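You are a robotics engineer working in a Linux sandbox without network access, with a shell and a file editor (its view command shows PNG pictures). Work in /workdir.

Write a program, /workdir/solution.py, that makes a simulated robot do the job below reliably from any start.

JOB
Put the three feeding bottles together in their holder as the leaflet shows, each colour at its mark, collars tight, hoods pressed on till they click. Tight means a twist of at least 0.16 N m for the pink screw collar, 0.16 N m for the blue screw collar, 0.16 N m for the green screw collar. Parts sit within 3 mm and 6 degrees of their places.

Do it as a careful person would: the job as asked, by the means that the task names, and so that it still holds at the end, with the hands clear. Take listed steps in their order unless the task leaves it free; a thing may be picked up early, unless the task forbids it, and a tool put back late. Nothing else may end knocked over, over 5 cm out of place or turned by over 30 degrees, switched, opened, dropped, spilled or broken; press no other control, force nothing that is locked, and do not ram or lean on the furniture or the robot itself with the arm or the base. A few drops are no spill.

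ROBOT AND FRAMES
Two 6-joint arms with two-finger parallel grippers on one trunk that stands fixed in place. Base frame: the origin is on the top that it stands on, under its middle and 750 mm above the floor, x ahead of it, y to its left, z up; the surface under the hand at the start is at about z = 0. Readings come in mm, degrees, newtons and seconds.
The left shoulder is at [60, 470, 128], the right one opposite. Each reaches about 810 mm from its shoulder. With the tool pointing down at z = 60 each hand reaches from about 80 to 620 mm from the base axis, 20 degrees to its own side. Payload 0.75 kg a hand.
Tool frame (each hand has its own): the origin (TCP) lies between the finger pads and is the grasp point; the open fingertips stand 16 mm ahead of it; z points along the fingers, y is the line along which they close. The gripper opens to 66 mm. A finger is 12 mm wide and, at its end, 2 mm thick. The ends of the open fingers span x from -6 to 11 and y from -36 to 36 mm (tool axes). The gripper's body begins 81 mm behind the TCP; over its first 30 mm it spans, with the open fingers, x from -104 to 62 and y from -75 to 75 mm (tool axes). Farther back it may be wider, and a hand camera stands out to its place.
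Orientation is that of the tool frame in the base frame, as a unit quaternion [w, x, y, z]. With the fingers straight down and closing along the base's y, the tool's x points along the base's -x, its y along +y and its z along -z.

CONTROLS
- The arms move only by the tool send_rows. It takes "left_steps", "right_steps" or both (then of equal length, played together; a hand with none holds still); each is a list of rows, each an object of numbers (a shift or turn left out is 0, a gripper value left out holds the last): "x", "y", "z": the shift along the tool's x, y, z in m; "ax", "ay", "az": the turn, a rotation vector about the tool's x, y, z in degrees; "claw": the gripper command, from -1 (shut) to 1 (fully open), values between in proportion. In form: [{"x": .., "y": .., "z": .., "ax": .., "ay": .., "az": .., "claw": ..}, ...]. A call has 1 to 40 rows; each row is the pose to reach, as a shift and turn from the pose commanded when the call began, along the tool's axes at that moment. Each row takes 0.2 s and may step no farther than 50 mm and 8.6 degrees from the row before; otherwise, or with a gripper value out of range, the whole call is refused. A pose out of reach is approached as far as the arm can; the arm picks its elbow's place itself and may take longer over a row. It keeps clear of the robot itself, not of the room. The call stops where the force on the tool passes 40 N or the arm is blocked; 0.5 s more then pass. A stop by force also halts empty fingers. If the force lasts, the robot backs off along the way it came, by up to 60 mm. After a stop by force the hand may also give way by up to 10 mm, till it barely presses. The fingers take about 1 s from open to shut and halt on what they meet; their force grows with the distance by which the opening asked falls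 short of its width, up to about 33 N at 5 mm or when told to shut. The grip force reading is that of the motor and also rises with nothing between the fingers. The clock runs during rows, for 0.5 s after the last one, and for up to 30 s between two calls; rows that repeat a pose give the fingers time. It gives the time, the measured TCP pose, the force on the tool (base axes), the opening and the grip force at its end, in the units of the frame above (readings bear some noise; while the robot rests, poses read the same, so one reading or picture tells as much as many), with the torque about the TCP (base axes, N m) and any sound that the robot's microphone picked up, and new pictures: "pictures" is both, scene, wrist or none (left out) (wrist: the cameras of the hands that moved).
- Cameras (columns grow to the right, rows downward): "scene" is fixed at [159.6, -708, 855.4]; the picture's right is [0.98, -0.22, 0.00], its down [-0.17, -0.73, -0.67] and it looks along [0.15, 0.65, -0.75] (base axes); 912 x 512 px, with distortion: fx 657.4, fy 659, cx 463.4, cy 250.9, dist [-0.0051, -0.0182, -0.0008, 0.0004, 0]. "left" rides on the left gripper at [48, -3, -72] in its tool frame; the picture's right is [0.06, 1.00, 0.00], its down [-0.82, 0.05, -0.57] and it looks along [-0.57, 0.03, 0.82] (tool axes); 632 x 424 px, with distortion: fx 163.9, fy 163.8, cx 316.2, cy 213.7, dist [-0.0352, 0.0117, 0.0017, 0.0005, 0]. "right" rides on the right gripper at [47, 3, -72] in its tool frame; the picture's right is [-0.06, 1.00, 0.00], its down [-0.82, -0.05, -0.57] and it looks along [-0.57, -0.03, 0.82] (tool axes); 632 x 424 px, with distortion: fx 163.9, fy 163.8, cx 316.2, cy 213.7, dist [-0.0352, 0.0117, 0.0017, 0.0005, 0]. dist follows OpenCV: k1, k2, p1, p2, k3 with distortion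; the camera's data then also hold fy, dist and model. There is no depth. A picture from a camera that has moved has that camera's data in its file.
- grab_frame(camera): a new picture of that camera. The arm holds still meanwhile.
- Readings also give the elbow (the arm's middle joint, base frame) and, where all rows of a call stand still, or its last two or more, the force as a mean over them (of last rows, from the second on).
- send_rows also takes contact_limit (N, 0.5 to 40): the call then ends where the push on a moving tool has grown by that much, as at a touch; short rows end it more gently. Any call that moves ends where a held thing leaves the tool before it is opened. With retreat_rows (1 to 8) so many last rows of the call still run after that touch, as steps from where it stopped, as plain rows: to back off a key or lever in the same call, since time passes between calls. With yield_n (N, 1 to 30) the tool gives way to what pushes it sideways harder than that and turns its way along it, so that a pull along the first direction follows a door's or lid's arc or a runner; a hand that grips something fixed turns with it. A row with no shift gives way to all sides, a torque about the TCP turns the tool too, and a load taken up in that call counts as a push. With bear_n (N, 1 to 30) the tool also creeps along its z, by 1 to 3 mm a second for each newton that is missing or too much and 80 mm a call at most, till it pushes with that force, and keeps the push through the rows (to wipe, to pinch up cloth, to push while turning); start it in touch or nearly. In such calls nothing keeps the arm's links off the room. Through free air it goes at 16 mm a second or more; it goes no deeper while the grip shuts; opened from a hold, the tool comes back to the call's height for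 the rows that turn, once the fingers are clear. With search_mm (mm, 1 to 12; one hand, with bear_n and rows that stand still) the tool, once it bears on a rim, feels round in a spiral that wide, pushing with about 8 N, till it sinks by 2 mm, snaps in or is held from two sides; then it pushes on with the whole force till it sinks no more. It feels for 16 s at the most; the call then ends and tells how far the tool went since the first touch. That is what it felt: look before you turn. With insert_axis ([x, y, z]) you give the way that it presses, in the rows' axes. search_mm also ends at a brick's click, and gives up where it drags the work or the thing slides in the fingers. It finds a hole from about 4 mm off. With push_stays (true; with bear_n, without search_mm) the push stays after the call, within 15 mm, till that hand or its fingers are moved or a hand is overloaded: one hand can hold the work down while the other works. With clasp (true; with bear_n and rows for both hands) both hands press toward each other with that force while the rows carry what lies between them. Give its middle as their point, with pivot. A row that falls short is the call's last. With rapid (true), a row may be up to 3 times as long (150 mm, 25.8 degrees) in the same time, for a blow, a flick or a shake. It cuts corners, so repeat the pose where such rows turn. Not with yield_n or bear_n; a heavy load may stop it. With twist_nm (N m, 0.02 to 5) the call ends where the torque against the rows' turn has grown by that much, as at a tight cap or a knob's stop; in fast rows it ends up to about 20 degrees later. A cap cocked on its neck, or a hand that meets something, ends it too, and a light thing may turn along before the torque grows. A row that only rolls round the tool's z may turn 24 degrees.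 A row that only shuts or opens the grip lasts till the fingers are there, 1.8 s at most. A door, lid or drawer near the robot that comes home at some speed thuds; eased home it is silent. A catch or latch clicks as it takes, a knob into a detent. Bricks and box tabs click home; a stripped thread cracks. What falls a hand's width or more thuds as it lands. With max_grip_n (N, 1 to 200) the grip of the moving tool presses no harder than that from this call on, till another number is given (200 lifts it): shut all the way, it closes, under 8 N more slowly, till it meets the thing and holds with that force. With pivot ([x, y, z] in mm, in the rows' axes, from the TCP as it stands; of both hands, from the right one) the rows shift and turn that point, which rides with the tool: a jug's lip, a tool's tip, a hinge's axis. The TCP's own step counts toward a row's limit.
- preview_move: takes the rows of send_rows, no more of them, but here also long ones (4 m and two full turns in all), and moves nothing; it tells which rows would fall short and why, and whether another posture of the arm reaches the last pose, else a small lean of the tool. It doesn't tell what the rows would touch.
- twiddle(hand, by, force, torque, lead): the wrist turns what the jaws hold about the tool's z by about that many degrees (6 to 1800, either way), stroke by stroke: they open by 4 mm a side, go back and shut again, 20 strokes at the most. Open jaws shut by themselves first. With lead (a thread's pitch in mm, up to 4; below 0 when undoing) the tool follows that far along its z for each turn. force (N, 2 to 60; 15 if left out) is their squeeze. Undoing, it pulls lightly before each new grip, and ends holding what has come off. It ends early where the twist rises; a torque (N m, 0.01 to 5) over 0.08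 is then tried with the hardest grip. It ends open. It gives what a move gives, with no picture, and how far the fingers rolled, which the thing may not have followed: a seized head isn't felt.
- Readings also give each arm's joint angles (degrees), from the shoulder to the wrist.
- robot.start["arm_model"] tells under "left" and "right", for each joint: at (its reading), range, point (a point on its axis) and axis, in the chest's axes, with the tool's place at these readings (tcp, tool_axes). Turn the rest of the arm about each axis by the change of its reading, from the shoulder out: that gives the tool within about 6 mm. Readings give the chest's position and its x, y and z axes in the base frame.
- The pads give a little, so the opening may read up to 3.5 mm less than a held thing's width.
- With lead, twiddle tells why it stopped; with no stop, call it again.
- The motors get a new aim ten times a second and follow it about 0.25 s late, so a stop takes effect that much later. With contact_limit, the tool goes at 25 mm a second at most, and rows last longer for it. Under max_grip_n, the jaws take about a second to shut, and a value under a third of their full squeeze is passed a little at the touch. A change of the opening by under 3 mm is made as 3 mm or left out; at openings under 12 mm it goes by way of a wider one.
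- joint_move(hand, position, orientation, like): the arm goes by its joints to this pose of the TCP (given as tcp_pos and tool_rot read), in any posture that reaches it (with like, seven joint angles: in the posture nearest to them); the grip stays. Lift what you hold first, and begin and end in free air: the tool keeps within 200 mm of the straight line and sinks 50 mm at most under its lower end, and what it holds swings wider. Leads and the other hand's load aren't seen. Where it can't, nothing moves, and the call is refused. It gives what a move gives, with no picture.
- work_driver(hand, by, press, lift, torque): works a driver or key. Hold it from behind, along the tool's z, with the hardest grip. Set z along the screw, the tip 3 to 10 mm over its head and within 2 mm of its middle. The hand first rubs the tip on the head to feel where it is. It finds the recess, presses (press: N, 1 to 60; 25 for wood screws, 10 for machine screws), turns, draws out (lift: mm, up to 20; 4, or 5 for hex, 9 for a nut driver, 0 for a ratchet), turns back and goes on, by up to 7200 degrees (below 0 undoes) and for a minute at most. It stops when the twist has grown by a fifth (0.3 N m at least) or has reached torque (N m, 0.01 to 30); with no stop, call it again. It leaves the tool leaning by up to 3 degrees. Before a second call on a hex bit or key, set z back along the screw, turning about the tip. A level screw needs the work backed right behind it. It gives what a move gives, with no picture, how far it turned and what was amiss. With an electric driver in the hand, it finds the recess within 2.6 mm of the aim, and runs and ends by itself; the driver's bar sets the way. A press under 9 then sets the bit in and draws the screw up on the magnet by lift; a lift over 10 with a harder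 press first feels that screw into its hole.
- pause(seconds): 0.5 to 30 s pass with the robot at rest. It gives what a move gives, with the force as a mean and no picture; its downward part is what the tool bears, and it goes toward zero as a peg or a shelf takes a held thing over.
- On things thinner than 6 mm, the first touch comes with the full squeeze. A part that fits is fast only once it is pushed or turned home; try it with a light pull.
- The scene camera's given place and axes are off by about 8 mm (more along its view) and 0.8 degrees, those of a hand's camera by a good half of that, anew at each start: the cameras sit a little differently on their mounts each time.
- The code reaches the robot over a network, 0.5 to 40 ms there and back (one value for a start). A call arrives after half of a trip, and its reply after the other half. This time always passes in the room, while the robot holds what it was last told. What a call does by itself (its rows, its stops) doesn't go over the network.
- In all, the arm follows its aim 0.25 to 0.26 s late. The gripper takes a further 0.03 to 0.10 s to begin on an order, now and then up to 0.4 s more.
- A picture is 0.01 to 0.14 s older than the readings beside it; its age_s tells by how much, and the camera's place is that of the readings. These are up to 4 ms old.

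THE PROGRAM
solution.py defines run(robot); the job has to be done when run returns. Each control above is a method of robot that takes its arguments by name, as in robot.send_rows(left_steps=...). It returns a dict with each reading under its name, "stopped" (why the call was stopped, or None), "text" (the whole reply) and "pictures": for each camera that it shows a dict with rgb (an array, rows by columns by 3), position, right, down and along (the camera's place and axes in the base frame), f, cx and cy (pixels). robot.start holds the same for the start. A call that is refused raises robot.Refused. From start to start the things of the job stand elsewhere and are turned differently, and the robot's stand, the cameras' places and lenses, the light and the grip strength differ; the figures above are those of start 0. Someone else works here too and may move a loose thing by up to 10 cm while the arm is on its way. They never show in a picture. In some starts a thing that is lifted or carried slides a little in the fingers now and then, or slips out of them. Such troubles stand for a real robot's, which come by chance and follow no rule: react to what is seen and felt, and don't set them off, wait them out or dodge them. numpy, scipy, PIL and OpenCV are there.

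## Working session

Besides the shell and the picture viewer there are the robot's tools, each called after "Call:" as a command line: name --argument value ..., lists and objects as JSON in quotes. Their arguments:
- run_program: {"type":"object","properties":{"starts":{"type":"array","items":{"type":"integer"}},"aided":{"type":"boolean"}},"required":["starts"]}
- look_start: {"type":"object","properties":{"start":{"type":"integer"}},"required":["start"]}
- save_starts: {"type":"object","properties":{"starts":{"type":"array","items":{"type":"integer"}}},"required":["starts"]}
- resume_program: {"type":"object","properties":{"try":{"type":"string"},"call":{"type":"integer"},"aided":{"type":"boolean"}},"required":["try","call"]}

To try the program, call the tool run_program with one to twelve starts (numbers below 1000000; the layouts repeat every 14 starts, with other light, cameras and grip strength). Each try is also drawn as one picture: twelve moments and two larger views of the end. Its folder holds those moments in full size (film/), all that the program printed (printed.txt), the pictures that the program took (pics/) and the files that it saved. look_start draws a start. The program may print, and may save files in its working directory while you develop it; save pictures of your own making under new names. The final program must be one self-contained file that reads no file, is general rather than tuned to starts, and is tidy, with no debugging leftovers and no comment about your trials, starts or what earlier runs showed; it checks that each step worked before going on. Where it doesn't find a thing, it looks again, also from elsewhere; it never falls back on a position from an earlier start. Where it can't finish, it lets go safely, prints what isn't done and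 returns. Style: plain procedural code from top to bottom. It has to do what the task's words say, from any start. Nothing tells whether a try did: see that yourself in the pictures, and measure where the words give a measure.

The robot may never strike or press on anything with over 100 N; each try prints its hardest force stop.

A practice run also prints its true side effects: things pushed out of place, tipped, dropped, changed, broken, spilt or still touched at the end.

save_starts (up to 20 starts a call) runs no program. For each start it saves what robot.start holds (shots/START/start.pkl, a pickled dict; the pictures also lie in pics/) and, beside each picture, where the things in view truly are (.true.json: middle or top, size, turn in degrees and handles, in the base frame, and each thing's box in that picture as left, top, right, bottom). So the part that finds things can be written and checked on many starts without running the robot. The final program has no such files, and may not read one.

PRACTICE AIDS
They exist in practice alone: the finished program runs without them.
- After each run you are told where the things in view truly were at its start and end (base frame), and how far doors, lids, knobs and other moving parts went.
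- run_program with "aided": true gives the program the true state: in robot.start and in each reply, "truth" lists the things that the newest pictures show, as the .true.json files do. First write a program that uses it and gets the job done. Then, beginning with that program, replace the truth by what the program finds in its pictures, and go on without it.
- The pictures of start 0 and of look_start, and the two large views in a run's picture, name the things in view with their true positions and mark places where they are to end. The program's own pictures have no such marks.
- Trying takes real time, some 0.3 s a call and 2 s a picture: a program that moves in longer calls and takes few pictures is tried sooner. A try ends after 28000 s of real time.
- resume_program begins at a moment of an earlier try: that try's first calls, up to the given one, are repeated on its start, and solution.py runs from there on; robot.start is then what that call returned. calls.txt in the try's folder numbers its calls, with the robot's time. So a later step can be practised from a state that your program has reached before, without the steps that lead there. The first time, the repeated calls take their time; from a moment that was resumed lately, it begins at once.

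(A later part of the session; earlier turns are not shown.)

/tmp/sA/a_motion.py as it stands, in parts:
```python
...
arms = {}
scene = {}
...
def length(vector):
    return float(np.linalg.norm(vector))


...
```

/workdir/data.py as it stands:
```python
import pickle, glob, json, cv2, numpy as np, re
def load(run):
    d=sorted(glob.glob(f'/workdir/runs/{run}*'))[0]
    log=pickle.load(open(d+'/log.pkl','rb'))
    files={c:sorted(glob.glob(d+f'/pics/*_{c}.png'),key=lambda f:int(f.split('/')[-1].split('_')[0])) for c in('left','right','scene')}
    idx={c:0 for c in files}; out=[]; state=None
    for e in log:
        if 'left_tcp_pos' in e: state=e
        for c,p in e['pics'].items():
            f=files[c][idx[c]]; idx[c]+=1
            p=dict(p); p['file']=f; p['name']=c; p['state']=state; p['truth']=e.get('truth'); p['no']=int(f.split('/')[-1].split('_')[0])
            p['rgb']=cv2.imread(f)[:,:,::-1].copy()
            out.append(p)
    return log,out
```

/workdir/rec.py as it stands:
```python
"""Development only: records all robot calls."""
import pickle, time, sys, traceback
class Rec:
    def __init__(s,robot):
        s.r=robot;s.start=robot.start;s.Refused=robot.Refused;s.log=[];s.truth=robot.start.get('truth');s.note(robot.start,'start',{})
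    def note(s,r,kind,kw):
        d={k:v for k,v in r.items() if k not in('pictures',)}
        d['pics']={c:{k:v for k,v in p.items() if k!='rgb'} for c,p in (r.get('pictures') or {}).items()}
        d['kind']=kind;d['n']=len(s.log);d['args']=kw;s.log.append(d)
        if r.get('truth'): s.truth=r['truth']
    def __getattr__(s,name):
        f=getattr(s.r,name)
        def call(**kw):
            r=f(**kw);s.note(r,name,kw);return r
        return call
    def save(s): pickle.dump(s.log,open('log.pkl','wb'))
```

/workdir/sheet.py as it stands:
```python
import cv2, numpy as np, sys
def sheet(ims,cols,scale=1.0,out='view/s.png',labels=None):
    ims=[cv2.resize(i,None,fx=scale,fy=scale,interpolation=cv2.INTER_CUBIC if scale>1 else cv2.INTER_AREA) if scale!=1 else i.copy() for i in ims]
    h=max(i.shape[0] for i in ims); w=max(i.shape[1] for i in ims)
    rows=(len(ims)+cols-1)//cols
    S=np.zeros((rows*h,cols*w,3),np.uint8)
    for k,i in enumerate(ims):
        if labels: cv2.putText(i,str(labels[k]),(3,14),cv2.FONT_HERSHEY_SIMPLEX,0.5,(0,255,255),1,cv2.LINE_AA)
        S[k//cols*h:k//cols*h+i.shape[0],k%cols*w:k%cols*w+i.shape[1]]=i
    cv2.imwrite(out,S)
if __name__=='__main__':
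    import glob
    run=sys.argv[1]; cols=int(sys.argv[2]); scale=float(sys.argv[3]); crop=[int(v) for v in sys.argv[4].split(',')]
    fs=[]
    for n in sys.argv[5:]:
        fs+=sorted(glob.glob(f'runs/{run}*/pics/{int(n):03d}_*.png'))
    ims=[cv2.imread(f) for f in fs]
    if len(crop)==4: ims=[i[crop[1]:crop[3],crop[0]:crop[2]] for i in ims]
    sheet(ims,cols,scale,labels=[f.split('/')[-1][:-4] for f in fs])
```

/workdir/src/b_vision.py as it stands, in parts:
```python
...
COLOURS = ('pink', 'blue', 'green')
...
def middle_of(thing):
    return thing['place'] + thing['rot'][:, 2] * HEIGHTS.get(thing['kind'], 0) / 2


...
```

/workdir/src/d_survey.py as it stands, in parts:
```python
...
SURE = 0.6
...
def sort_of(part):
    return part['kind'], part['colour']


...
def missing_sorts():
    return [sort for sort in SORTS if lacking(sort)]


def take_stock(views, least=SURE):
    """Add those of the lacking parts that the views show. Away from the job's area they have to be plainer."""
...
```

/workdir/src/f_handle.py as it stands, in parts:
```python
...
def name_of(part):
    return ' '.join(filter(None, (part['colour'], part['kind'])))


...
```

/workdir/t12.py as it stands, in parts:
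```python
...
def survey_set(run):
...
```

```bash
cd /workdir && cat t12.py | head -40; cat src/d_survey.py
```

```text
exec(open("off.py").read())
import os
def survey_set(run):
    V=run_views(run);ns=[n for n in V.calls if 0<n<=39]
    for h in HANDS: arms[h]['whites']=[]
    [V[n] for n in ns];vs=[V[n] for n in ns]
    tr={}
    for e in V.log[:40]:
        for t in e.get('truth') or []: tr[(t['name'],tuple(np.round(np.array(t['centre'])/8)))]=t
    parts=[p for p in map(from_truth,tr.values()) if p]
    hold=[p for p in parts if p['kind']=='holder'][0]
    T=compose((scene['holder']['place'],scene['holder']['rot']),invert((hold['place'],hold['rot'])))
    if length(turn_vector(T[1]))>30: T=(scene['holder']['place']-hold['place'],np.eye(3))
    return vs,[moved_by(T,p) for p in parts if p['kind']!='holder']
if __name__=='__main__':
  for run in sys.argv[1:]:
    vs,parts=survey_set(run);out={}
    for p in parts:
        if p['tilt']>5: continue
        p=fit(p,best_views(p,vs),doubt(3,1,1),8,without(parts,p))
        for v in best_views(p,vs,4):
            eye=v['camera'][0];o=project(v,p['place']+round_outline(p,(eye-p['place'])@p['rot'])[0]@p['rot'].T);g=pixel_grid(v,o.min(0),o.max(0))
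            if len(g)<50: continue
            c=np.all([covers(p,v,rays_through(v,g+d)) for d in ((1.5,0),(-1.5,0),(0,1.5),(0,-1.5))],0)
            if c.sum()>10: out.setdefault((tint_of(p),v['hand'][0]),[]).append(sample(v['image'],g[c]))
    print(run,'white',[np.median(arms[h]['whites'],0) for h in HANDS])
    for k in (('cream','l'),('amber','l'),('amber','r'),('pale pink','l'),('pink','r')):
        if k in out:
            hsv=cv2.cvtColor(np.vstack(out[k])[None],cv2.COLOR_RGB2HSV)[0];hsv[:,0]=(hsv[:,0]+100)%360-100
            q=np.percentile(hsv,(10,50,90),axis=0)
            print('   %-10s'%k[0],k[1],'h %d %d %d'%tuple(q[:,0]),' s %.2f %.2f %.2f'%tuple(q[:,1]),' v %.2f %.2f %.2f'%tuple(q[:,2]))


# ---------------------------------------------------------------- the survey

# Where a hand looks, on its own side: the spot's y, then heading, lean and height of each look.
STATIONS = [(130, [(0, 0, 225), (-70, 0, 215), (-140, 0, 235), (-50, 22, 205), (20, -15, 205), (80, 0, 225), (130, 18, 215)]),
            (310, [(90, 0, 230), (-20, 0, 230)]),
            (470, [(-70, 0, 235), (10, 0, 235), (100, 0, 235), (160, 0, 235)])]
POST_TOP, POST_HOLE = 46.0, 4.3
CELL, MAP_CORNER = 4.0, np.array([0.0, -720.0])
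SURE = 0.6


def side_of(hand):
    return np.sign(arms[hand]['shoulder'][1])


def looking_at(hand, spot, heading, lean, height):
    """The tool pose at that height from which the camera has a spot in full view."""
    rot = turn([0, 0, heading]) @ turn([0, -lean, 0]) @ DOWN
    way, eye = rot @ [-0.3, 0, 1], rot @ arms[hand]['mount'][0]
    return spot - way * (spot[2] - height - eye[2]) / way[2] - eye, rot


def parking(hand):
    return np.array([270.0, 270 * side_of(hand), 240]), downward(-30 * side_of(hand))


def survey_station(hand, x, station, views, landmarks):
    y, looks = station
    for heading, lean, height in looks:
        pose = looking_at(hand, np.array([x, y * side_of(hand), 10.0]), heading * side_of(hand), lean, height)
        if joints_for(hand, *pose) is not None:
            swing_to(hand, *pose, opening=FULL_OPENING)
            add_landmarks(look(hand), views, landmarks)


def note_holes(view):
    """Note the dark holes ringed with white that a view shows: the posts for the vent tubes."""
    value = view['image'][..., 1]
    dark = (value < 0.5 * cv2.dilate(value, np.ones((13, 13), np.uint8))) & (view['mask'] == 0)
    boxes, middles = cv2.connectedComponentsWithStats(dark.astype(np.uint8))[2:]
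    ring = np.array([turn([0, 0, angle])[0] for angle in range(0, 360, 24)])
    for box, middle in zip(boxes[1:], middles[1:]):
        spot = at_height(view, rays_through(view, middle)[0], POST_TOP)
        if 6 <= box[4] < 400 and on_table(spot) and length(spot - view['camera'][0]) < 330:
            size = box[2:4] / np.ptp(project(view, spot + ring * POST_HOLE), axis=0)
            if np.abs(size - 1).max() < 0.4 and matching(sample(view['image'], project(view, spot + ring * 8)), 'white').min() > 0.5:
                same = [hole for hole in scene['holes'] if length(hole[0] - spot) < 6]
                same[0].append(spot) if same else scene['holes'].append([spot])


def map_mats(views):
    """Map the white mats on which the parts lie, and note the area that the job's things take up."""
    grid = np.stack(np.meshgrid(*(np.arange(n) * CELL + low for n, low in zip((150, 360), MAP_CORNER)), [MAT], indexing='ij'), -1)[:, :, 0]
    white, seen = np.zeros(grid.shape[:2]), np.ones(grid.shape[:2])
    for view in views:
        offsets, pixels = grid - view['camera'][0], project(view, grid)
        shown = (sample(view['mask'], pixels) == 0) & (offsets @ view['camera'][1][:, 2] > 50) & (np.linalg.norm(offsets, axis=2) < 430)
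        colours = sample(view['image'], pixels)
        white, seen = white + shown * matching(colours, 'white') * ramp(colours.min(2), 0.45, 0.6), seen + shown
    spots = np.array([middle_of(part)[:2] for part in scene['loose']])
    low, high = scene['area'] = spots.min(0) - 60, spots.max(0) + 60
    off_holder = np.any(np.abs((grid - scene['holder']['place']) @ scene['holder']['rot'])[..., :2] > np.array(PLATE[:2]) + 10, axis=2)
    patches = (white > 0.45 * seen) & off_holder & np.all((grid[..., :2] > low) & (grid[..., :2] < high), axis=2)
    patches = cv2.morphologyEx(patches.astype(np.uint8), cv2.MORPH_OPEN, np.ones((3, 3)))
    scene['mats'] = np.zeros(patches.shape, np.uint8)
    for outline in cv2.findContours(patches, cv2.RETR_EXTERNAL, cv2.CHAIN_APPROX_SIMPLE)[0]:
        if cv2.contourArea(outline) * CELL ** 2 > 100 ** 2:
            cv2.fillConvexPoly(scene['mats'], cv2.convexHull(outline), 1)
    inside, outside = (cv2.distanceTransform(mask, cv2.DIST_L2, 5) for mask in (scene['mats'], 1 - scene['mats']))
    scene['mats'] = np.clip(inside - outside, -99, 99) * CELL


def into_mat(points):
    """How far points lie inside a mat's edge; below 0 outside."""
    cells = np.clip(np.round((points[..., :2] - MAP_CORNER) / CELL).astype(int), 0, np.array(scene['mats'].shape) - 1)
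    return scene['mats'][cells[..., 0], cells[..., 1]]


def fitted_parts():
    return [part for stack in scene['stacks'].values() for part in stack]


def all_things():
    return [scene['holder']] + fitted_parts() + scene['loose']


def without(things, thing):
    return [other for other in things if other is not thing]


def sort_of(part):
    return part['kind'], part['colour']


def lacking(sort):
    """How many parts of a sort are unaccounted for."""
    present = fitted_parts() + scene['loose'] + [arm['held'] for arm in arms.values() if arm['held']]
    return (1 if sort[1] else len(COLOURS)) - sum(sort_of(part) == sort for part in present)


def missing_sorts():
    return [sort for sort in SORTS if lacking(sort)]


def take_stock(views, least=SURE):
    """Add those of the lacking parts that the views show. Away from the job's area they have to be plainer."""
    known = [thing for thing in all_things() if thing]
    for part in find_parts(views, missing_sorts(), known):
        astray = scene['area'] and length(part['place'][:2] - np.clip(part['place'][:2], *scene['area'])) > 25
        apart = all(length(middle_of(part) - middle_of(other)) > 20 for other in known)
        if part['score'] > max(least, (SURE + 0.1) * bool(astray)) and apart and lacking(sort_of(part)):
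            scene['loose'].append(dict(part, moves=0))


def survey():
    """Look over the table with both hands, calibrate the arms on what they see, and take stock."""
    views, landmarks = [], []
    scene.update(holder=None, loose=[])
    for x in (280, 370, 190):
        for hand, other, stations in (('left', 'right', STATIONS), ('right', 'left', STATIONS[:1])):
            swing_to(other, *parking(other))
            for station in stations:
                survey_station(hand, x, station, views, landmarks)
        refine_calibration(views, landmarks)
        scene['holder'] = next((thing for thing in landmarks if thing['kind'] == 'holder'), None)
        if scene['holder']:
            break
    else:
        scene['patience'] -= PATIENCE // 2
        raise Trouble('the holder is not to be seen')
    # The plainest parts come first: they tell what is hidden of the others.
    for least in (SURE + 0.1, SURE):
        take_stock(views, least)
    landmarks = [scene['holder']] + [part for part in scene['loose'] if tilt_of(part) < 5 and abs(part['place'][2] - MAT) < 3]
    refine_calibration(views, landmarks)
    scene['holder'] = landmarks[0]
    for part in scene['loose']:
        part.update(fit(part, best_views(part, views), doubt(3, 3, 4), 4, without(all_things(), part)))
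    for view in views:
        note_holes(view)
    map_mats(views)
```

```bash
cd /workdir && cat > t38.py <<'E'
__name__='x'
exec(open("t12.py").read())
cv2.setNumThreads(1)
for run in sys.argv[1:]:
    vs,parts=survey_set(run);t0=time.time()
    scene.update(loose=[],area=None,stacks={c:[] for c in COLOURS})
    for a in arms.values(): a['held']=None
    for least in (SURE+0.1,SURE): take_stock(vs,least)
    bad=[f for f in scene['loose'] if not any(sort_of(f)==sort_of(p) and length(middle_of(f)-middle_of(p))<15 for p in parts)]
    print(run,'missing',missing_sorts(),'false',[(name_of(f),f['place'],f['score']) for f in bad],'%.0fs'%(time.time()-t0),flush=True)
E
(timeout 500 python3 t38.py 035_start413 037_start413 039_start511 > o1.txt 2>&1 &) ; timeout 500 python3 t38.py 037_start415 039_start501 026_start209 > o2.txt 2>&1; sleep 20; cat o1.txt o2.txt
```

```text
035_start413 missing [('collar', 'pink'), ('hood', 'pink'), ('teat', None)] false [] 98s
start207 bott 69 tube 74 teat 74 coll 75 hood 89 [] FP [] 36s
037_start415 missing [] false [] 53s
039_start501 missing [] false [] 73s
026_start209 missing [] false [] 37s
```

```bash
cd /workdir && cat o1.txt | tr -d '\0'; grep -n "found\|SEARCH\|TROUBLE" runs/037_start413/trace.txt | cut -c1-150 | head -30; grep -n "SRC" off.py dev.py | head
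```

```text
035_start413 missing [('collar', 'pink'), ('hood', 'pink'), ('teat', None)] false [] 98s
start207 bott 69 tube 74 teat 74 coll 75 hood 89 [] FP [] 36s
1:[39 87s]    found blue hood [ 394.4 -196.    28.2] t1.6 s0.87/1.00 0.87 TRUE [394, -199, 29] t0 y-88
2:[39 87s]    found green hood [389.1 -46.5  28.7] t1.0 s0.85/1.00 0.84 TRUE [390, -49, 29] t0 y-88
3:[39 87s]    found blue bottle [367.8 371.1  64.5] t0.3 s0.76/1.00 0.82 TRUE [370, 370, 64] t0 y-90
4:[39 87s]    found tube [279.5 540.5  46.1] t0.3 s0.80/1.00 0.81 TRUE [282, 540, 45] t0 y119
5:[39 87s]    found blue collar [282.7 -26.7  21.5] t0.3 s0.82/1.00 0.79 TRUE [283, -28, 21] t0 y80
6:[39 87s]    found tube [226.4 359.6  45.7] t0.1 s0.74/1.00 0.78 TRUE [228, 359, 45] t0 y173
7:[39 87s]    found pink bottle [367.5 446.   62.7] t0.2 s0.69/1.00 0.76 TRUE [370, 445, 64] t0 y-90
8:[39 87s]    found tube [201.6 453.   19.2] t70.7 s0.77/1.00 0.80 TRUE [203, 453, 18] t70 y64
9:[39 87s]    found green bottle [402.  516.7  64.6] t0.1 s0.66/1.00 0.72 TRUE [405, 516, 64] t0 y-94
10:[39 87s]    found green collar [ 302.2 -124.9   20.4] t0.8 s0.71/1.00 0.71 TRUE [302, -127, 21] t0 y-88
11:[39 87s]    found teat [ 181.  -193.6   28.2] t1.4 s0.59/1.00 0.61 TRUE [180, -195, 28] t0 y-152
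12:[39 87s]    found teat [207.9 -29.   28. ] t0.1 s0.54/1.00 0.61 TRUE [208, -30, 28] t0 y-58
15:[39 87s] SEARCH [('collar', 'pink'), ('hood', 'pink'), ('teat', None)] [280.   0.   0.]
16:[45 128s]    found pink hood [ 390.7 -120.6   29.8] t1.9 s0.73/0.63 0.67 TRUE [392, -124, 29] t0 y-88
17:[45 128s]    found teat [442.3 -36.9  29.6] t28.4 s0.45/0.77 0.63 TRUE [208, -30, 28] t0 y-58
18:[66 192s]    found pink collar [ 285.5 -193.8   18.5] t1.4 s0.74/0.98 0.75 TRUE [285, -192, 21] t0 y92
48:[120 275s] TROUBLE the bottle has slipped out of the left hand
49:[123 278s] SEARCH [('bottle', 'green')] [402.4 512.2 170.8]
50:[129 294s]    found green bottle [403.6 516.2  64.1] t0.1 s0.81/1.00 0.84 TRUE [406, 515, 64] t0 y-97
136:[295 555s] TROUBLE the teat has slipped out of the right hand
137:[298 558s] SEARCH [('teat', None)] [212.4 -20.9  71.5]
138:[304 572s]    found teat [ 201.7 -102.5   28.3] t0.8 s0.62/1.00 0.61 TRUE [202, -105, 28] t0 y-141
155:[341 640s] TROUBLE the teat is not where it was
156:[344 644s] SEARCH [('teat', None)] [451.6 -36.8  12.4]
157:[349 660s]    found teat [205.8 -19.   12.2] t110.2 s0.68/1.00 0.63 TRUE [215, -23, 28] t0 y-141
159:[353 668s]    found teat [214.7 -22.8  29. ] t0.1 s0.85/1.00 0.84 TRUE [215, -23, 28] t0 y-141
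160:[353 668s] TROUBLE the teat is not where it was
217:[462 843s] SEARCH [('collar', 'pink')] [ 285.7 -194.1    5.9]
218:[515 983s]    found pink collar [ 285.6 -194.    18.1] t1.5 s0.75/0.89 0.77 TRUE [285, -192, 21] t0 y92
306:[685 1261s] TROUBLE things have moved round the pink hood
off.py:3:for _f in sorted(glob.glob(__import__('os').environ.get('SRC','/workdir/src')+'/*.py')): exec(compile(open(_f).read(),_f,'exec'))
dev.py:3:_src=os.environ.get('SRC','/workdir/src')
```

```bash
cd /workdir && cat src/b_vision.py
```

```text
# ---------------------------------------------------------------- what the things look like

COLOURS = ('pink', 'blue', 'green')
# For each tint: its hues (middle, half width, fading) and the saturations from which it begins and fully counts.
TINTS = {'pink': (332, 17, 14, 0.10, 0.19), 'blue': (209, 16, 13, 0.10, 0.19), 'green': (137, 24, 19, 0.10, 0.19),
         'pale pink': (335, 28, 12, 0.035, 0.08), 'pale blue': (215, 28, 20, 0.05, 0.11), 'pale green': (126, 42, 18, 0.035, 0.08),
         'amber': (39, 7, 6, 0.22, 0.35), 'cream': (55, 10, 6, 0.08, 0.16)}

# Outlines (radius, height) of the round parts, from the axis at the foot round the outside to the top.
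PROFILES = {
    'bottle': [(0, 0), (21, 0), (25.6, 4.5), (25.6, 87), (24, 91), (19.9, 99), (19.9, 112), (16.3, 112), (16.3, 98), (0, 98)],
    'tube': [(0, 0), (2.5, 0), (4.9, 1.7), (4.9, 45.5), (15.8, 55.1), (15.8, 60.1), (19.5, 60.1), (19.5, 62), (8, 62), (8, 69), (5.6, 74),
             (0, 74)],
    'teat': [(0, 20), (11, 10), (12, 0), (19.4, 0), (19.4, 2), (14.4, 2), (14.4, 12), (12, 16.7), (5.3, 25.8), (5.3, 29), (5.7, 34.5),
             (5, 37.5), (0, 39)],
    'collar': [(16, 16.5), (21.2, 16.5), (21.2, 0), (25.1, 0), (25.1, 17.8), (24, 18.8), (20.3, 18.8), (20.3, 24.4), (19.7, 25.1),
               (14.8, 25.1), (16, 16.5)],
    'hood': [(0, 38), (20, 20), (21, 0), (23.6, 0), (23.6, 18.7), (22.4, 27.6), (18.8, 36.6), (11.1, 41.8), (0, 42.5)],
}
HEIGHTS = {kind: max(z for _, z in profile) for kind, profile in PROFILES.items()}
RADII = {kind: max(r for r, _ in profile) for kind, profile in PROFILES.items()}

# The holder in its own frame: x runs from the pink pocket to the green one.
POCKETS = {colour: np.array([82.0 * (k - 1), 6.0, 0.0]) for k, colour in enumerate(COLOURS)}
PLATE, POCKET_INNER, POCKET_OUTER, POCKET_TOP = (124.9, 47.0, 9.9), 26.3, 31.8, 32.3
DISC_RADIUS, MARK_HEIGHT, BAR_OFFSET, BAR_HALF = 22.0, 11.0, -42.0, (24.8, 6.8)

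# Edges of the finger on the tool's +y side, y counted from its pad: two points and the way out of the finger.
FINGER_EDGES = [((7.35, 1.05, 16), (12.5, 12.9, -10), (1, 0, 0)), ((7.35, 0.05, 16), (-2.75, 0.05, 16), (0, -1, 0)),
                ((-2.75, 0.05, 16), (-19.6, 4.6, -30), (0, -1, 0))]


# ---------------------------------------------------------------- pictures

def to_pixels(view, points):
    """Pixels of points given in the camera's frame."""
    lens = view['lens']
    k1, k2, p1, p2, k3 = lens['dist']
    depth = np.maximum(points[..., 2], 1e-3)
    x, y = points[..., 0] / depth, points[..., 1] / depth
    r = np.minimum(x * x + y * y, 12.0)
    scale = 1 + r * (k1 + r * (k2 + r * k3))
    return np.stack([lens['f'] * (x * scale + 2 * p1 * x * y + p2 * (r + 2 * x * x)) + lens['cx'],
                     lens['fy'] * (y * scale + p1 * (r + 2 * y * y) + 2 * p2 * x * y) + lens['cy']], -1)


def project(view, points):
    place, rot = view['camera']
    return to_pixels(view, (points - place) @ rot)


def rays_through(view, pixels):
    lens = view['lens']
    matrix = np.array([[lens['f'], 0, lens['cx']], [0, lens['fy'], lens['cy']], [0, 0, 1]])
    flat = cv2.undistortPointsIter(np.asarray(pixels, float).reshape(-1, 1, 2), matrix, np.array(lens['dist'], float),
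                                   None, None, (cv2.TERM_CRITERIA_COUNT, 15, 0)).reshape(-1, 2)
    return unit(np.c_[flat, np.ones(len(flat))] @ view['camera'][1].T)


def at_height(view, ray, height):
    """Where a ray from the camera meets the level of that height."""
    eye = view['camera'][0]
    return eye + ray * (height - eye[2]) / min(ray[2], -1e-3)


def sample(image, pixels):
    grid = np.clip(pixels, -9, 2000).astype(np.float32).reshape(-1, pixels.shape[-2], 2)
    return cv2.remap(image, grid, None, cv2.INTER_LINEAR, borderMode=cv2.BORDER_REPLICATE).reshape(
        pixels.shape[:-1] + image.shape[2:])


def matching(colours, tint):
    """How well colours fit a tint (0 to 1)."""
    hue, saturation, value = cv2.cvtColor(colours.reshape(1, -1, 3), cv2.COLOR_RGB2HSV).T.reshape((3,) + colours.shape[:-1])
    if tint == 'white':
        return ramp(saturation, 0.25, 0.12) * ramp(value, 0.35, 0.6)
    if tint == 'dark':
        return ramp(value, 0.42, 0.25)
    middle, width, fading, faint, full = TINTS[tint]
    return ramp(np.abs(wrap(hue - middle)), width + fading, width) * ramp(saturation, faint, full) * ramp(value, 0.1, 0.2)


def burnt_out(colours, thing):
    """How far colours are so bright that the thing could be there unseen (0 to 1). That befalls only the pale vent tubes."""
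    return ramp(colours.min(-1), 0.88, 0.92) * ramp(colours.max(-1), 0.95, 0.99) * (thing['kind'] == 'tube')


def camera_reading(picture):
    u, _, v = np.linalg.svd(np.array([picture['right'], picture['down'], picture['along']], float).T)
    return np.array(picture['position'], float), u @ v


def compose(outer, inner):
    return outer[0] + outer[1] @ inner[0], outer[1] @ inner[1]


def invert(pose):
    return -pose[1].T @ pose[0], pose[1].T


def moved_by(pose, thing):
    """A thing given in a frame, seen from the frame in which that one has this pose."""
    place, rot = compose(pose, (thing['place'], thing['rot']))
    return dict(thing, place=place, rot=rot)


def aim_view(view):
    """Work out where the tool and the camera were, by the present calibration."""
    hand, q = view['hand'], view['joints']
    view['tool'] = chain(hand, q + arms[hand]['offsets'])[:2]
    view['camera'] = compose(view['tool'], arms[hand]['mount'])


def finger_mask(view, shape):
    """1 where the hand itself, or the picture's border, hides the scene."""
    mask = np.ones(shape, np.uint8)
    mask[2:-2, 2:-2] = 0
    place, rot = arms[view['hand']]['mount']
    near, far = np.array(FINGER_EDGES[0][:2], float), np.array(FINGER_EDGES[2][:2], float)
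    for side in (-1, 1):
        corners = np.array([far[1], far[0], FINGER_EDGES[1][0], near[0], near[1]]) + [0, view['opening'] / 2, 0]
        pixels = to_pixels(view, (corners * [1, side, 1] - place) @ rot)
        border = shape[1] * (side + 1) / 2
        below = pixels[0] + unit(pixels[0] - pixels[1]) * shape[0]
        outline = np.vstack([below, pixels, [border, pixels[-1, 1] + 20], [border, below[1]]])
        cv2.fillPoly(mask, [np.round(outline).astype(np.int32)], 1)
    mask[int(0.8 * shape[0]):] = 1
    return cv2.dilate(mask, np.ones((5, 5), np.uint8))


def true_colours(hand, rgb):
    """A picture, white balanced, with the colour put back that its brightest spots have lost."""
    image = cv2.GaussianBlur(rgb.astype(np.float32) / 255, (0, 0), 0.6)
    thin = image[:image.shape[0] // 2:2, ::2].reshape(-1, 3)
    pale = thin[(thin.min(1) > 0.5) & (thin.max(1) < 0.95) & (np.ptp(thin, axis=1) < 0.27 * thin.max(1))]
    if len(pale) > 300:
        bright = pale[pale.sum(1) >= np.median(pale.sum(1))]
        arms[hand]['whites'].append(np.median(bright / bright.mean(1, keepdims=True), axis=0))
    balanced = image / np.median(arms[hand]['whites'] or [np.ones(3)], axis=0)
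    value, clipped = balanced.max(2, keepdims=True), ramp(image, 0.965, 0.995)
    faded = 0.7 * ramp(image.max(2, keepdims=True), 0.88, 1.0) + np.median(clipped, axis=2, keepdims=True) * ramp(balanced, 0.75, 0.9)
    image = (value - (value - balanced) * (1 - clipped) * (1 + faded)).astype(np.float32)
    # Where its strongest channel is cut off, pink has turned to magenta, blue to cyan and amber to yellow.
    vivid = ramp(np.ptp(image, axis=2), 0.3, 0.45)
    for high, middle, low, share, weight in ((0, 2, 1, 0.5, 1), (2, 1, 0, 0.5, 1), (0, 1, 2, 0.7, vivid)):
        excess = image[..., middle] - image[..., low] - share * (image[..., high] - image[..., low])
        image[..., middle] -= np.maximum(excess, 0) * clipped[..., high] * weight
    return image


def make_view(hand, picture, opening):
    """A hand camera's picture with where it was taken from."""
    image = true_colours(hand, picture['rgb'])
    tool = compose(camera_reading(picture), invert(arms[hand]['read_mount']))
    q = solve_joints(hand, *tool)
    view = {'hand': hand, 'joints': read_joints(hand, reading) if q is None else q, 'opening': opening, 'image': image,
            'lens': {key: picture[key] for key in ('f', 'fy', 'cx', 'cy', 'dist')}}
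    view['mask'] = finger_mask(view, image.shape[:2])
    aim_view(view)
    return view


def look(hand):
    return make_view(hand, robot.grab_frame(camera=hand)['pictures'][hand], reading[hand + '_grip_width'])


# ---------------------------------------------------------------- outlines

def tint_of(thing):
    return {'tube': 'cream', 'teat': 'amber', 'bottle': 'pale %s' % thing['colour']}.get(thing['kind'], thing['colour'])


def middle_of(thing):
    return thing['place'] + thing['rot'][:, 2] * HEIGHTS.get(thing['kind'], 0) / 2


def crosses(profile, starts, ways, near, far):
    """Which rays (in a round part's frame) meet its surface between the parameters near and far."""
    (r0, z0), (r1, z1) = np.array(profile[:-1], float).T, np.array(profile[1:], float).T
    z1 = np.where(z1 == z0, z0 + 0.01, z1)
    slope = (r1 - r0) / (z1 - z0)
    x, y, z = (starts[:, k:k + 1] for k in range(3))
    dx, dy, dz = (ways[:, k:k + 1] for k in range(3))
    radius, growth = r0 + slope * (z - z0), slope * dz
    a = dx * dx + dy * dy - growth * growth + 1e-12
    b, c = x * dx + y * dy - radius * growth, x * x + y * y - radius * radius
    square = b * b - a * c
    hit = np.zeros(square.shape, bool)
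    for sign in (-1, 1):
        s = (-b + sign * np.sqrt(np.abs(square))) / a
        hit |= (square > 0) & (s > near) & (s < far) & ((z + s * dz - z0) * (z + s * dz - z1) <= 0)
    return hit.any(1)


def round_outline(thing, eye):
    """Points on the edges that a round part shows to the eye (all in the part's frame)."""
    profile = np.array(PROFILES[thing['kind']], float)
    runs = np.diff(profile, axis=0)
    faces = unit(np.c_[runs[:, 1], -runs[:, 0]])
    distance, bearing = max(np.hypot(eye[0], eye[1]), 1e-3), np.arctan2(eye[1], eye[0])
    spots = []
    for k, (radius, height) in enumerate(profile[:-1]):
        if radius > 0:
            around = np.linspace(0, 2 * np.pi, int(np.clip(3 * radius, 20, 64)), endpoint=False)
            toward = np.c_[distance * np.cos(around) - radius, np.full(len(around), eye[2] - height)]
            if faces[k - 1, 0] * faces[k, 1] - faces[k - 1, 1] * faces[k, 0] > 0:
                front = [toward @ faces[k - 1] > 0, toward @ faces[k] > 0]
                sharp = faces[k - 1] @ faces[k] < 0.5
                for a in np.flatnonzero((front[0] != front[1]) | (front[0] & sharp)):
                    spots.append((radius, height, around[a], *unit(faces[k - 1] + faces[k]), 0, 0, front[0][a] == front[1][a]))
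        if faces[k, 0] > 0.05:
            cosine = (radius - faces[k, 1] * (eye[2] - height) / faces[k, 0]) / distance
            count = int(np.ceil(length(runs[k]) / 3))
            for share in (np.arange(count) + 0.5) / count if abs(cosine) < 1 else []:
                for side in (-1, 1):
                    spots.append((*(profile[k] + share * runs[k]), side * np.arccos(cosine), *faces[k], *runs[k], 0))
    radius, height, around, out_r, out_z, run_r, run_z, crease = np.array(spots, float).T
    outward = np.c_[np.cos(around + bearing), np.sin(around + bearing), 0 * around]
    points = outward * radius[:, None] + height[:, None] * UP
    along = np.where((run_z == 0)[:, None], np.cross(UP, outward), outward * run_r[:, None] + run_z[:, None] * UP)
    bulge, sight = outward * out_r[:, None] + out_z[:, None] * UP, unit(eye - points)
    normals = unit(np.cross(along, sight))
    normals *= np.where((normals * bulge).sum(1) < 0, -1, 1)[:, None]
    beside = points + np.where(crease[:, None] > 0, bulge, normals) * 0.4
    keep = ~crosses(profile, beside, sight, 0.0, 1e4)
    inner = (crease > 0) | crosses(profile, beside, sight, -1e4, 0.0)
    return points[keep], normals[keep], np.full(keep.sum(), tint_of(thing)), inner[keep]


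def holder_outline(eye):
    """Points on the edges that the holder shows to the eye (all in the holder's frame)."""
    around = np.linspace(0, 2 * np.pi, 32, endpoint=False)
    ring = np.c_[np.cos(around), np.sin(around), 0 * around]
    pieces = []

    def box(middle, half, counts, tint):
        for axis in (0, 1):
            for side in (-1, 1):
                points = np.tile(middle, (counts[axis], 1))
                points[:, axis] += side * half[axis]
                points[:, 1 - axis] += np.linspace(-1, 1, counts[axis]) * (half[1 - axis] - 5)
                pieces.append((points, np.tile(side * np.eye(3)[axis], (counts[axis], 1)), tint, False))

    box(PLATE[2] * UP, PLATE, (12, 36), 'white')
    for colour, pocket in POCKETS.items():
        box(pocket + [0, BAR_OFFSET, MARK_HEIGHT], BAR_HALF, (3, 9), colour)
        pieces.append((pocket + ring * DISC_RADIUS + MARK_HEIGHT * UP, ring, colour, False))
        pieces.append((pocket + ring * POCKET_INNER + POCKET_TOP * UP, -ring, 'white', True))
        pieces.append((pocket + ring * POCKET_OUTER + POCKET_TOP * UP, ring, 'white', True))
    points, normals = np.vstack([p[0] for p in pieces]), np.vstack([p[1] for p in pieces])
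    tints, inner = (np.concatenate([np.full(len(p[0]), p[k]) for p in pieces]) for k in (2, 3))
    sight = unit(eye - points)
    keep = (tints != 'white') | inner | ((sight * normals).sum(1) < 0)
    for pocket in POCKETS.values():
        wall = [(POCKET_OUTER + 2, 12), (POCKET_OUTER + 2, POCKET_TOP), (POCKET_INNER - 1.5, POCKET_TOP), (POCKET_INNER - 1.5, 12)]
        keep &= inner | ~crosses(wall, points - pocket, sight, 0.0, 1e4)
    sideways = unit(np.cross(np.cross(UP, normals), sight))
    return points[keep], sideways[keep], tints[keep], inner[keep]


def finger_outline(opening, eye):
    """Points on the fingers' edges, in the tool's frame."""
    points, normals = [], []
    for side in (-1, 1):
        for start, end, out in np.array(FINGER_EDGES, float):
            spots = (start + np.linspace(0.2, 0.85, 10)[:, None] * (end - start) + [0, opening / 2, 0]) * [1, side, 1]
            across = unit(np.cross((end - start) * [1, side, 1], eye - spots))
            points.append(spots)
            normals.append(across * np.sign(across @ (out * [1, side, 1]))[:, None])
    points = np.vstack(points)
    return points, np.vstack(normals), np.full(len(points), 'dark'), np.zeros(len(points), bool)


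def hidden(points, eye, others):
    """Which points lie behind one of the other parts."""
    behind = np.zeros(len(points), bool)
    sight = unit(eye - points)
    for other in others:
        if other['kind'] in PROFILES:
            offset = middle_of(other) - points
            close = np.linalg.norm(np.cross(offset, sight), axis=1) < np.hypot(HEIGHTS[other['kind']] / 2, 28)
            if close.any():
                fat = [(r + 1.2 * (r > 0), z) for r, z in PROFILES[other['kind']]]
                behind[close] |= crosses(fat, (points[close] - other['place']) @ other['rot'], sight[close] @ other['rot'], 2.5, 1e4)
    return behind


# ---------------------------------------------------------------- fitting outlines to pictures

def find_edges(view, thing, reach, others=()):
    """For each visible outline point, the three likeliest picture edges within reach (px) across it."""
    eye = view['camera'][0]
    squash = thing.get('squash', 1.0)
    local = (eye - thing['place']) @ thing['rot'] / squash
    if thing['kind'] == 'holder':
        points, normals, tints, inner = holder_outline(local)
    elif thing['kind'] == 'fingers':
        points, normals, tints, inner = finger_outline(view['opening'], local)
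    else:
        points, normals, tints, inner = round_outline(thing, local)
    points, normals = thing['place'] + points * squash @ thing['rot'].T, normals / squash @ thing['rot'].T
    pixels = project(view, points)
    keep = ((points - eye) @ view['camera'][1][:, 2] > 12) & ~hidden(points, eye, others) & (points[:, 2] > thing.get('sunk', -99))
    keep &= sample(view['mask'], pixels) == 0
    keep &= burnt_out(sample(view['image'], pixels + 2.0 * np.array([[[1, 1]], [[1, -1]], [[-1, 1]], [[-1, -1]]])), thing).min(0) < 0.5
    seen = keep[~inner].mean() if (~inner).any() else 0.0
    if reach > 4 or length(local) > 330:
        keep &= ~inner
    if keep.sum() < 8:
        return None
    points, normals, tints, inner, pixels = (array[keep] for array in (points, normals, tints, inner, pixels))
    slopes = np.stack([project(view, points + 0.01 * step) - pixels for step in np.eye(3)], -1) * 100
    tangent = np.einsum('nij,nj->ni', slopes, np.cross(normals, eye - points))
    across = unit(np.c_[tangent[:, 1], -tangent[:, 0]])
    across *= np.sign(np.einsum('ni,nij,nj->n', across, slopes, normals))[:, None]

    steps = np.arange(-reach - 3, reach + 3.01, 0.5)
    spots = pixels[:, None] + steps[None, :, None] * across[:, None]
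    colours = sample(view['image'], spots)
    contrast = np.linalg.norm(np.roll(colours, 2, 1) - np.roll(colours, -2, 1), axis=2)
    match = np.zeros(contrast.shape)
    for tint in set(tints):
        match[tints == tint] = matching(colours[tints == tint], tint)
    strength = contrast / (contrast + 0.08 * (0.3 + colours.max(2)))
    inside, outside = np.roll(np.maximum(match, 0.7 * burnt_out(colours, thing)), 4, 1), np.roll(match, -4, 1)
    scores = ramp(strength, 0.25, 0.75) * inside * np.where(inner[:, None], 0.3, 1 - 0.7 * outside)
    scores *= (contrast >= np.roll(contrast, 1, 1)) & (contrast > np.roll(contrast, -1, 1)) & (np.abs(steps) <= reach)
    scores *= sample(view['mask'], spots) == 0
    best, row = np.clip(np.argsort(-scores, axis=1)[:, :3], 1, len(steps) - 2), np.arange(len(pixels))[:, None]
    before, peak, after = (contrast[row, best + k] for k in (-1, 0, 1))
    offsets = steps[best] + np.clip(0.25 * (before - after) / np.minimum(before - 2 * peak + after, -1e-6), -0.25, 0.25)
    pull = np.einsum('ni,nij->nj', across, slopes)
    return {'pixels': pixels, 'offsets': offsets, 'scores': scores[row, best], 'inner': inner, 'seen': seen,
            'jacobian': np.c_[pull, np.radians(np.cross(points - middle_of(thing), pull))]}


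def weigh_edges(edges, step, spread):
    """Information and gradient that the edges give on a step (mm, degrees) of the thing, and its support."""
    jacobian = edges['jacobian']
    misses = edges['offsets'] - (jacobian @ step)[:, None]
    weights = edges['scores'] * np.exp(-0.5 * (misses / spread) ** 2)
    weights /= weights.sum(1, keepdims=True) + 0.12
    weight = weights.sum(1)
    miss = (weights * misses).sum(1) / np.maximum(weight, 1e-9)
    outer = ~edges['inner']
    support = weight[outer].mean() if outer.any() else 0.0
    weight = np.where(outer, weight, 0.5 * weight) * min(1.0, 30 / len(weight)) / (0.5 * spread) ** 2
    # Blur makes a whole outline look a little wider or narrower: leave that out.
    jacobian = np.c_[jacobian, outer]
    information, gradient = jacobian.T @ (jacobian * weight[:, None]), jacobian.T @ (weight * miss)
    share = information[:6, 6] / (information[6, 6] + 1 / 0.25 ** 2)
    return information[:6, :6] - np.outer(share, information[6, :6]), gradient[:6] - share * gradient[6], support


def shifted(thing, step):
    rotation, middle = turn(step[3:]), middle_of(thing)
    return dict(thing, place=middle + step[:3] + rotation @ (thing['place'] - middle), rot=rotation @ thing['rot'])


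def difference(thing, other):
    """The step that takes one pose of a thing to another."""
    if thing['kind'] in PROFILES:
        return np.r_[middle_of(other) - middle_of(thing), turn_vector(swing(thing['rot'][:, 2], other['rot'][:, 2]))]
    return np.r_[other['place'] - thing['place'], turn_vector(other['rot'] @ thing['rot'].T)]


def doubt(across, up, tilt, spin=1.0, frame=np.eye(3)):
    """Prior information on a pose, from its standard deviations (mm, degrees) along a frame's axes."""
    both = np.kron(np.eye(2), frame)
    return both @ np.diag(1.0 / np.hstack([np.ones(2) * across, up, np.ones(2) * tilt, spin]) ** 2) @ both.T


def fit(thing, views, prior, reach=8, others=(), expected=None):
    """Move a thing until its outline lies on the views' edges. The result tells its support (0 to 1)."""
    expected = expected or thing
    stages = [(r, (r / 2, r / 3, r / 4)) for r in (16, 8) if r <= reach] + [(4, (2, 1.4, 1)), (2.5, (0.9, 0.8, 0.8))]
    for radius, spreads in stages:
        found = [edges for edges in (find_edges(view, thing, radius, others) for view in views) if edges]
        if not found:
            return dict(thing, support=0.0, seen=0.0, information=np.zeros((6, 6)))
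        step, home = np.zeros(6), difference(thing, expected)
        for spread in spreads:
            terms = [weigh_edges(edges, step, spread) for edges in found]
            information = sum(term[0] for term in terms)
            step += np.linalg.solve(information + prior, sum(term[1] for term in terms) + prior @ (home - step))
        thing = shifted(thing, step)
    seen = np.array([edges['seen'] for edges in found]) + 1e-6
    return dict(thing, support=float(np.average([term[2] for term in terms], weights=seen)), seen=float(seen.max()),
                information=information)
```

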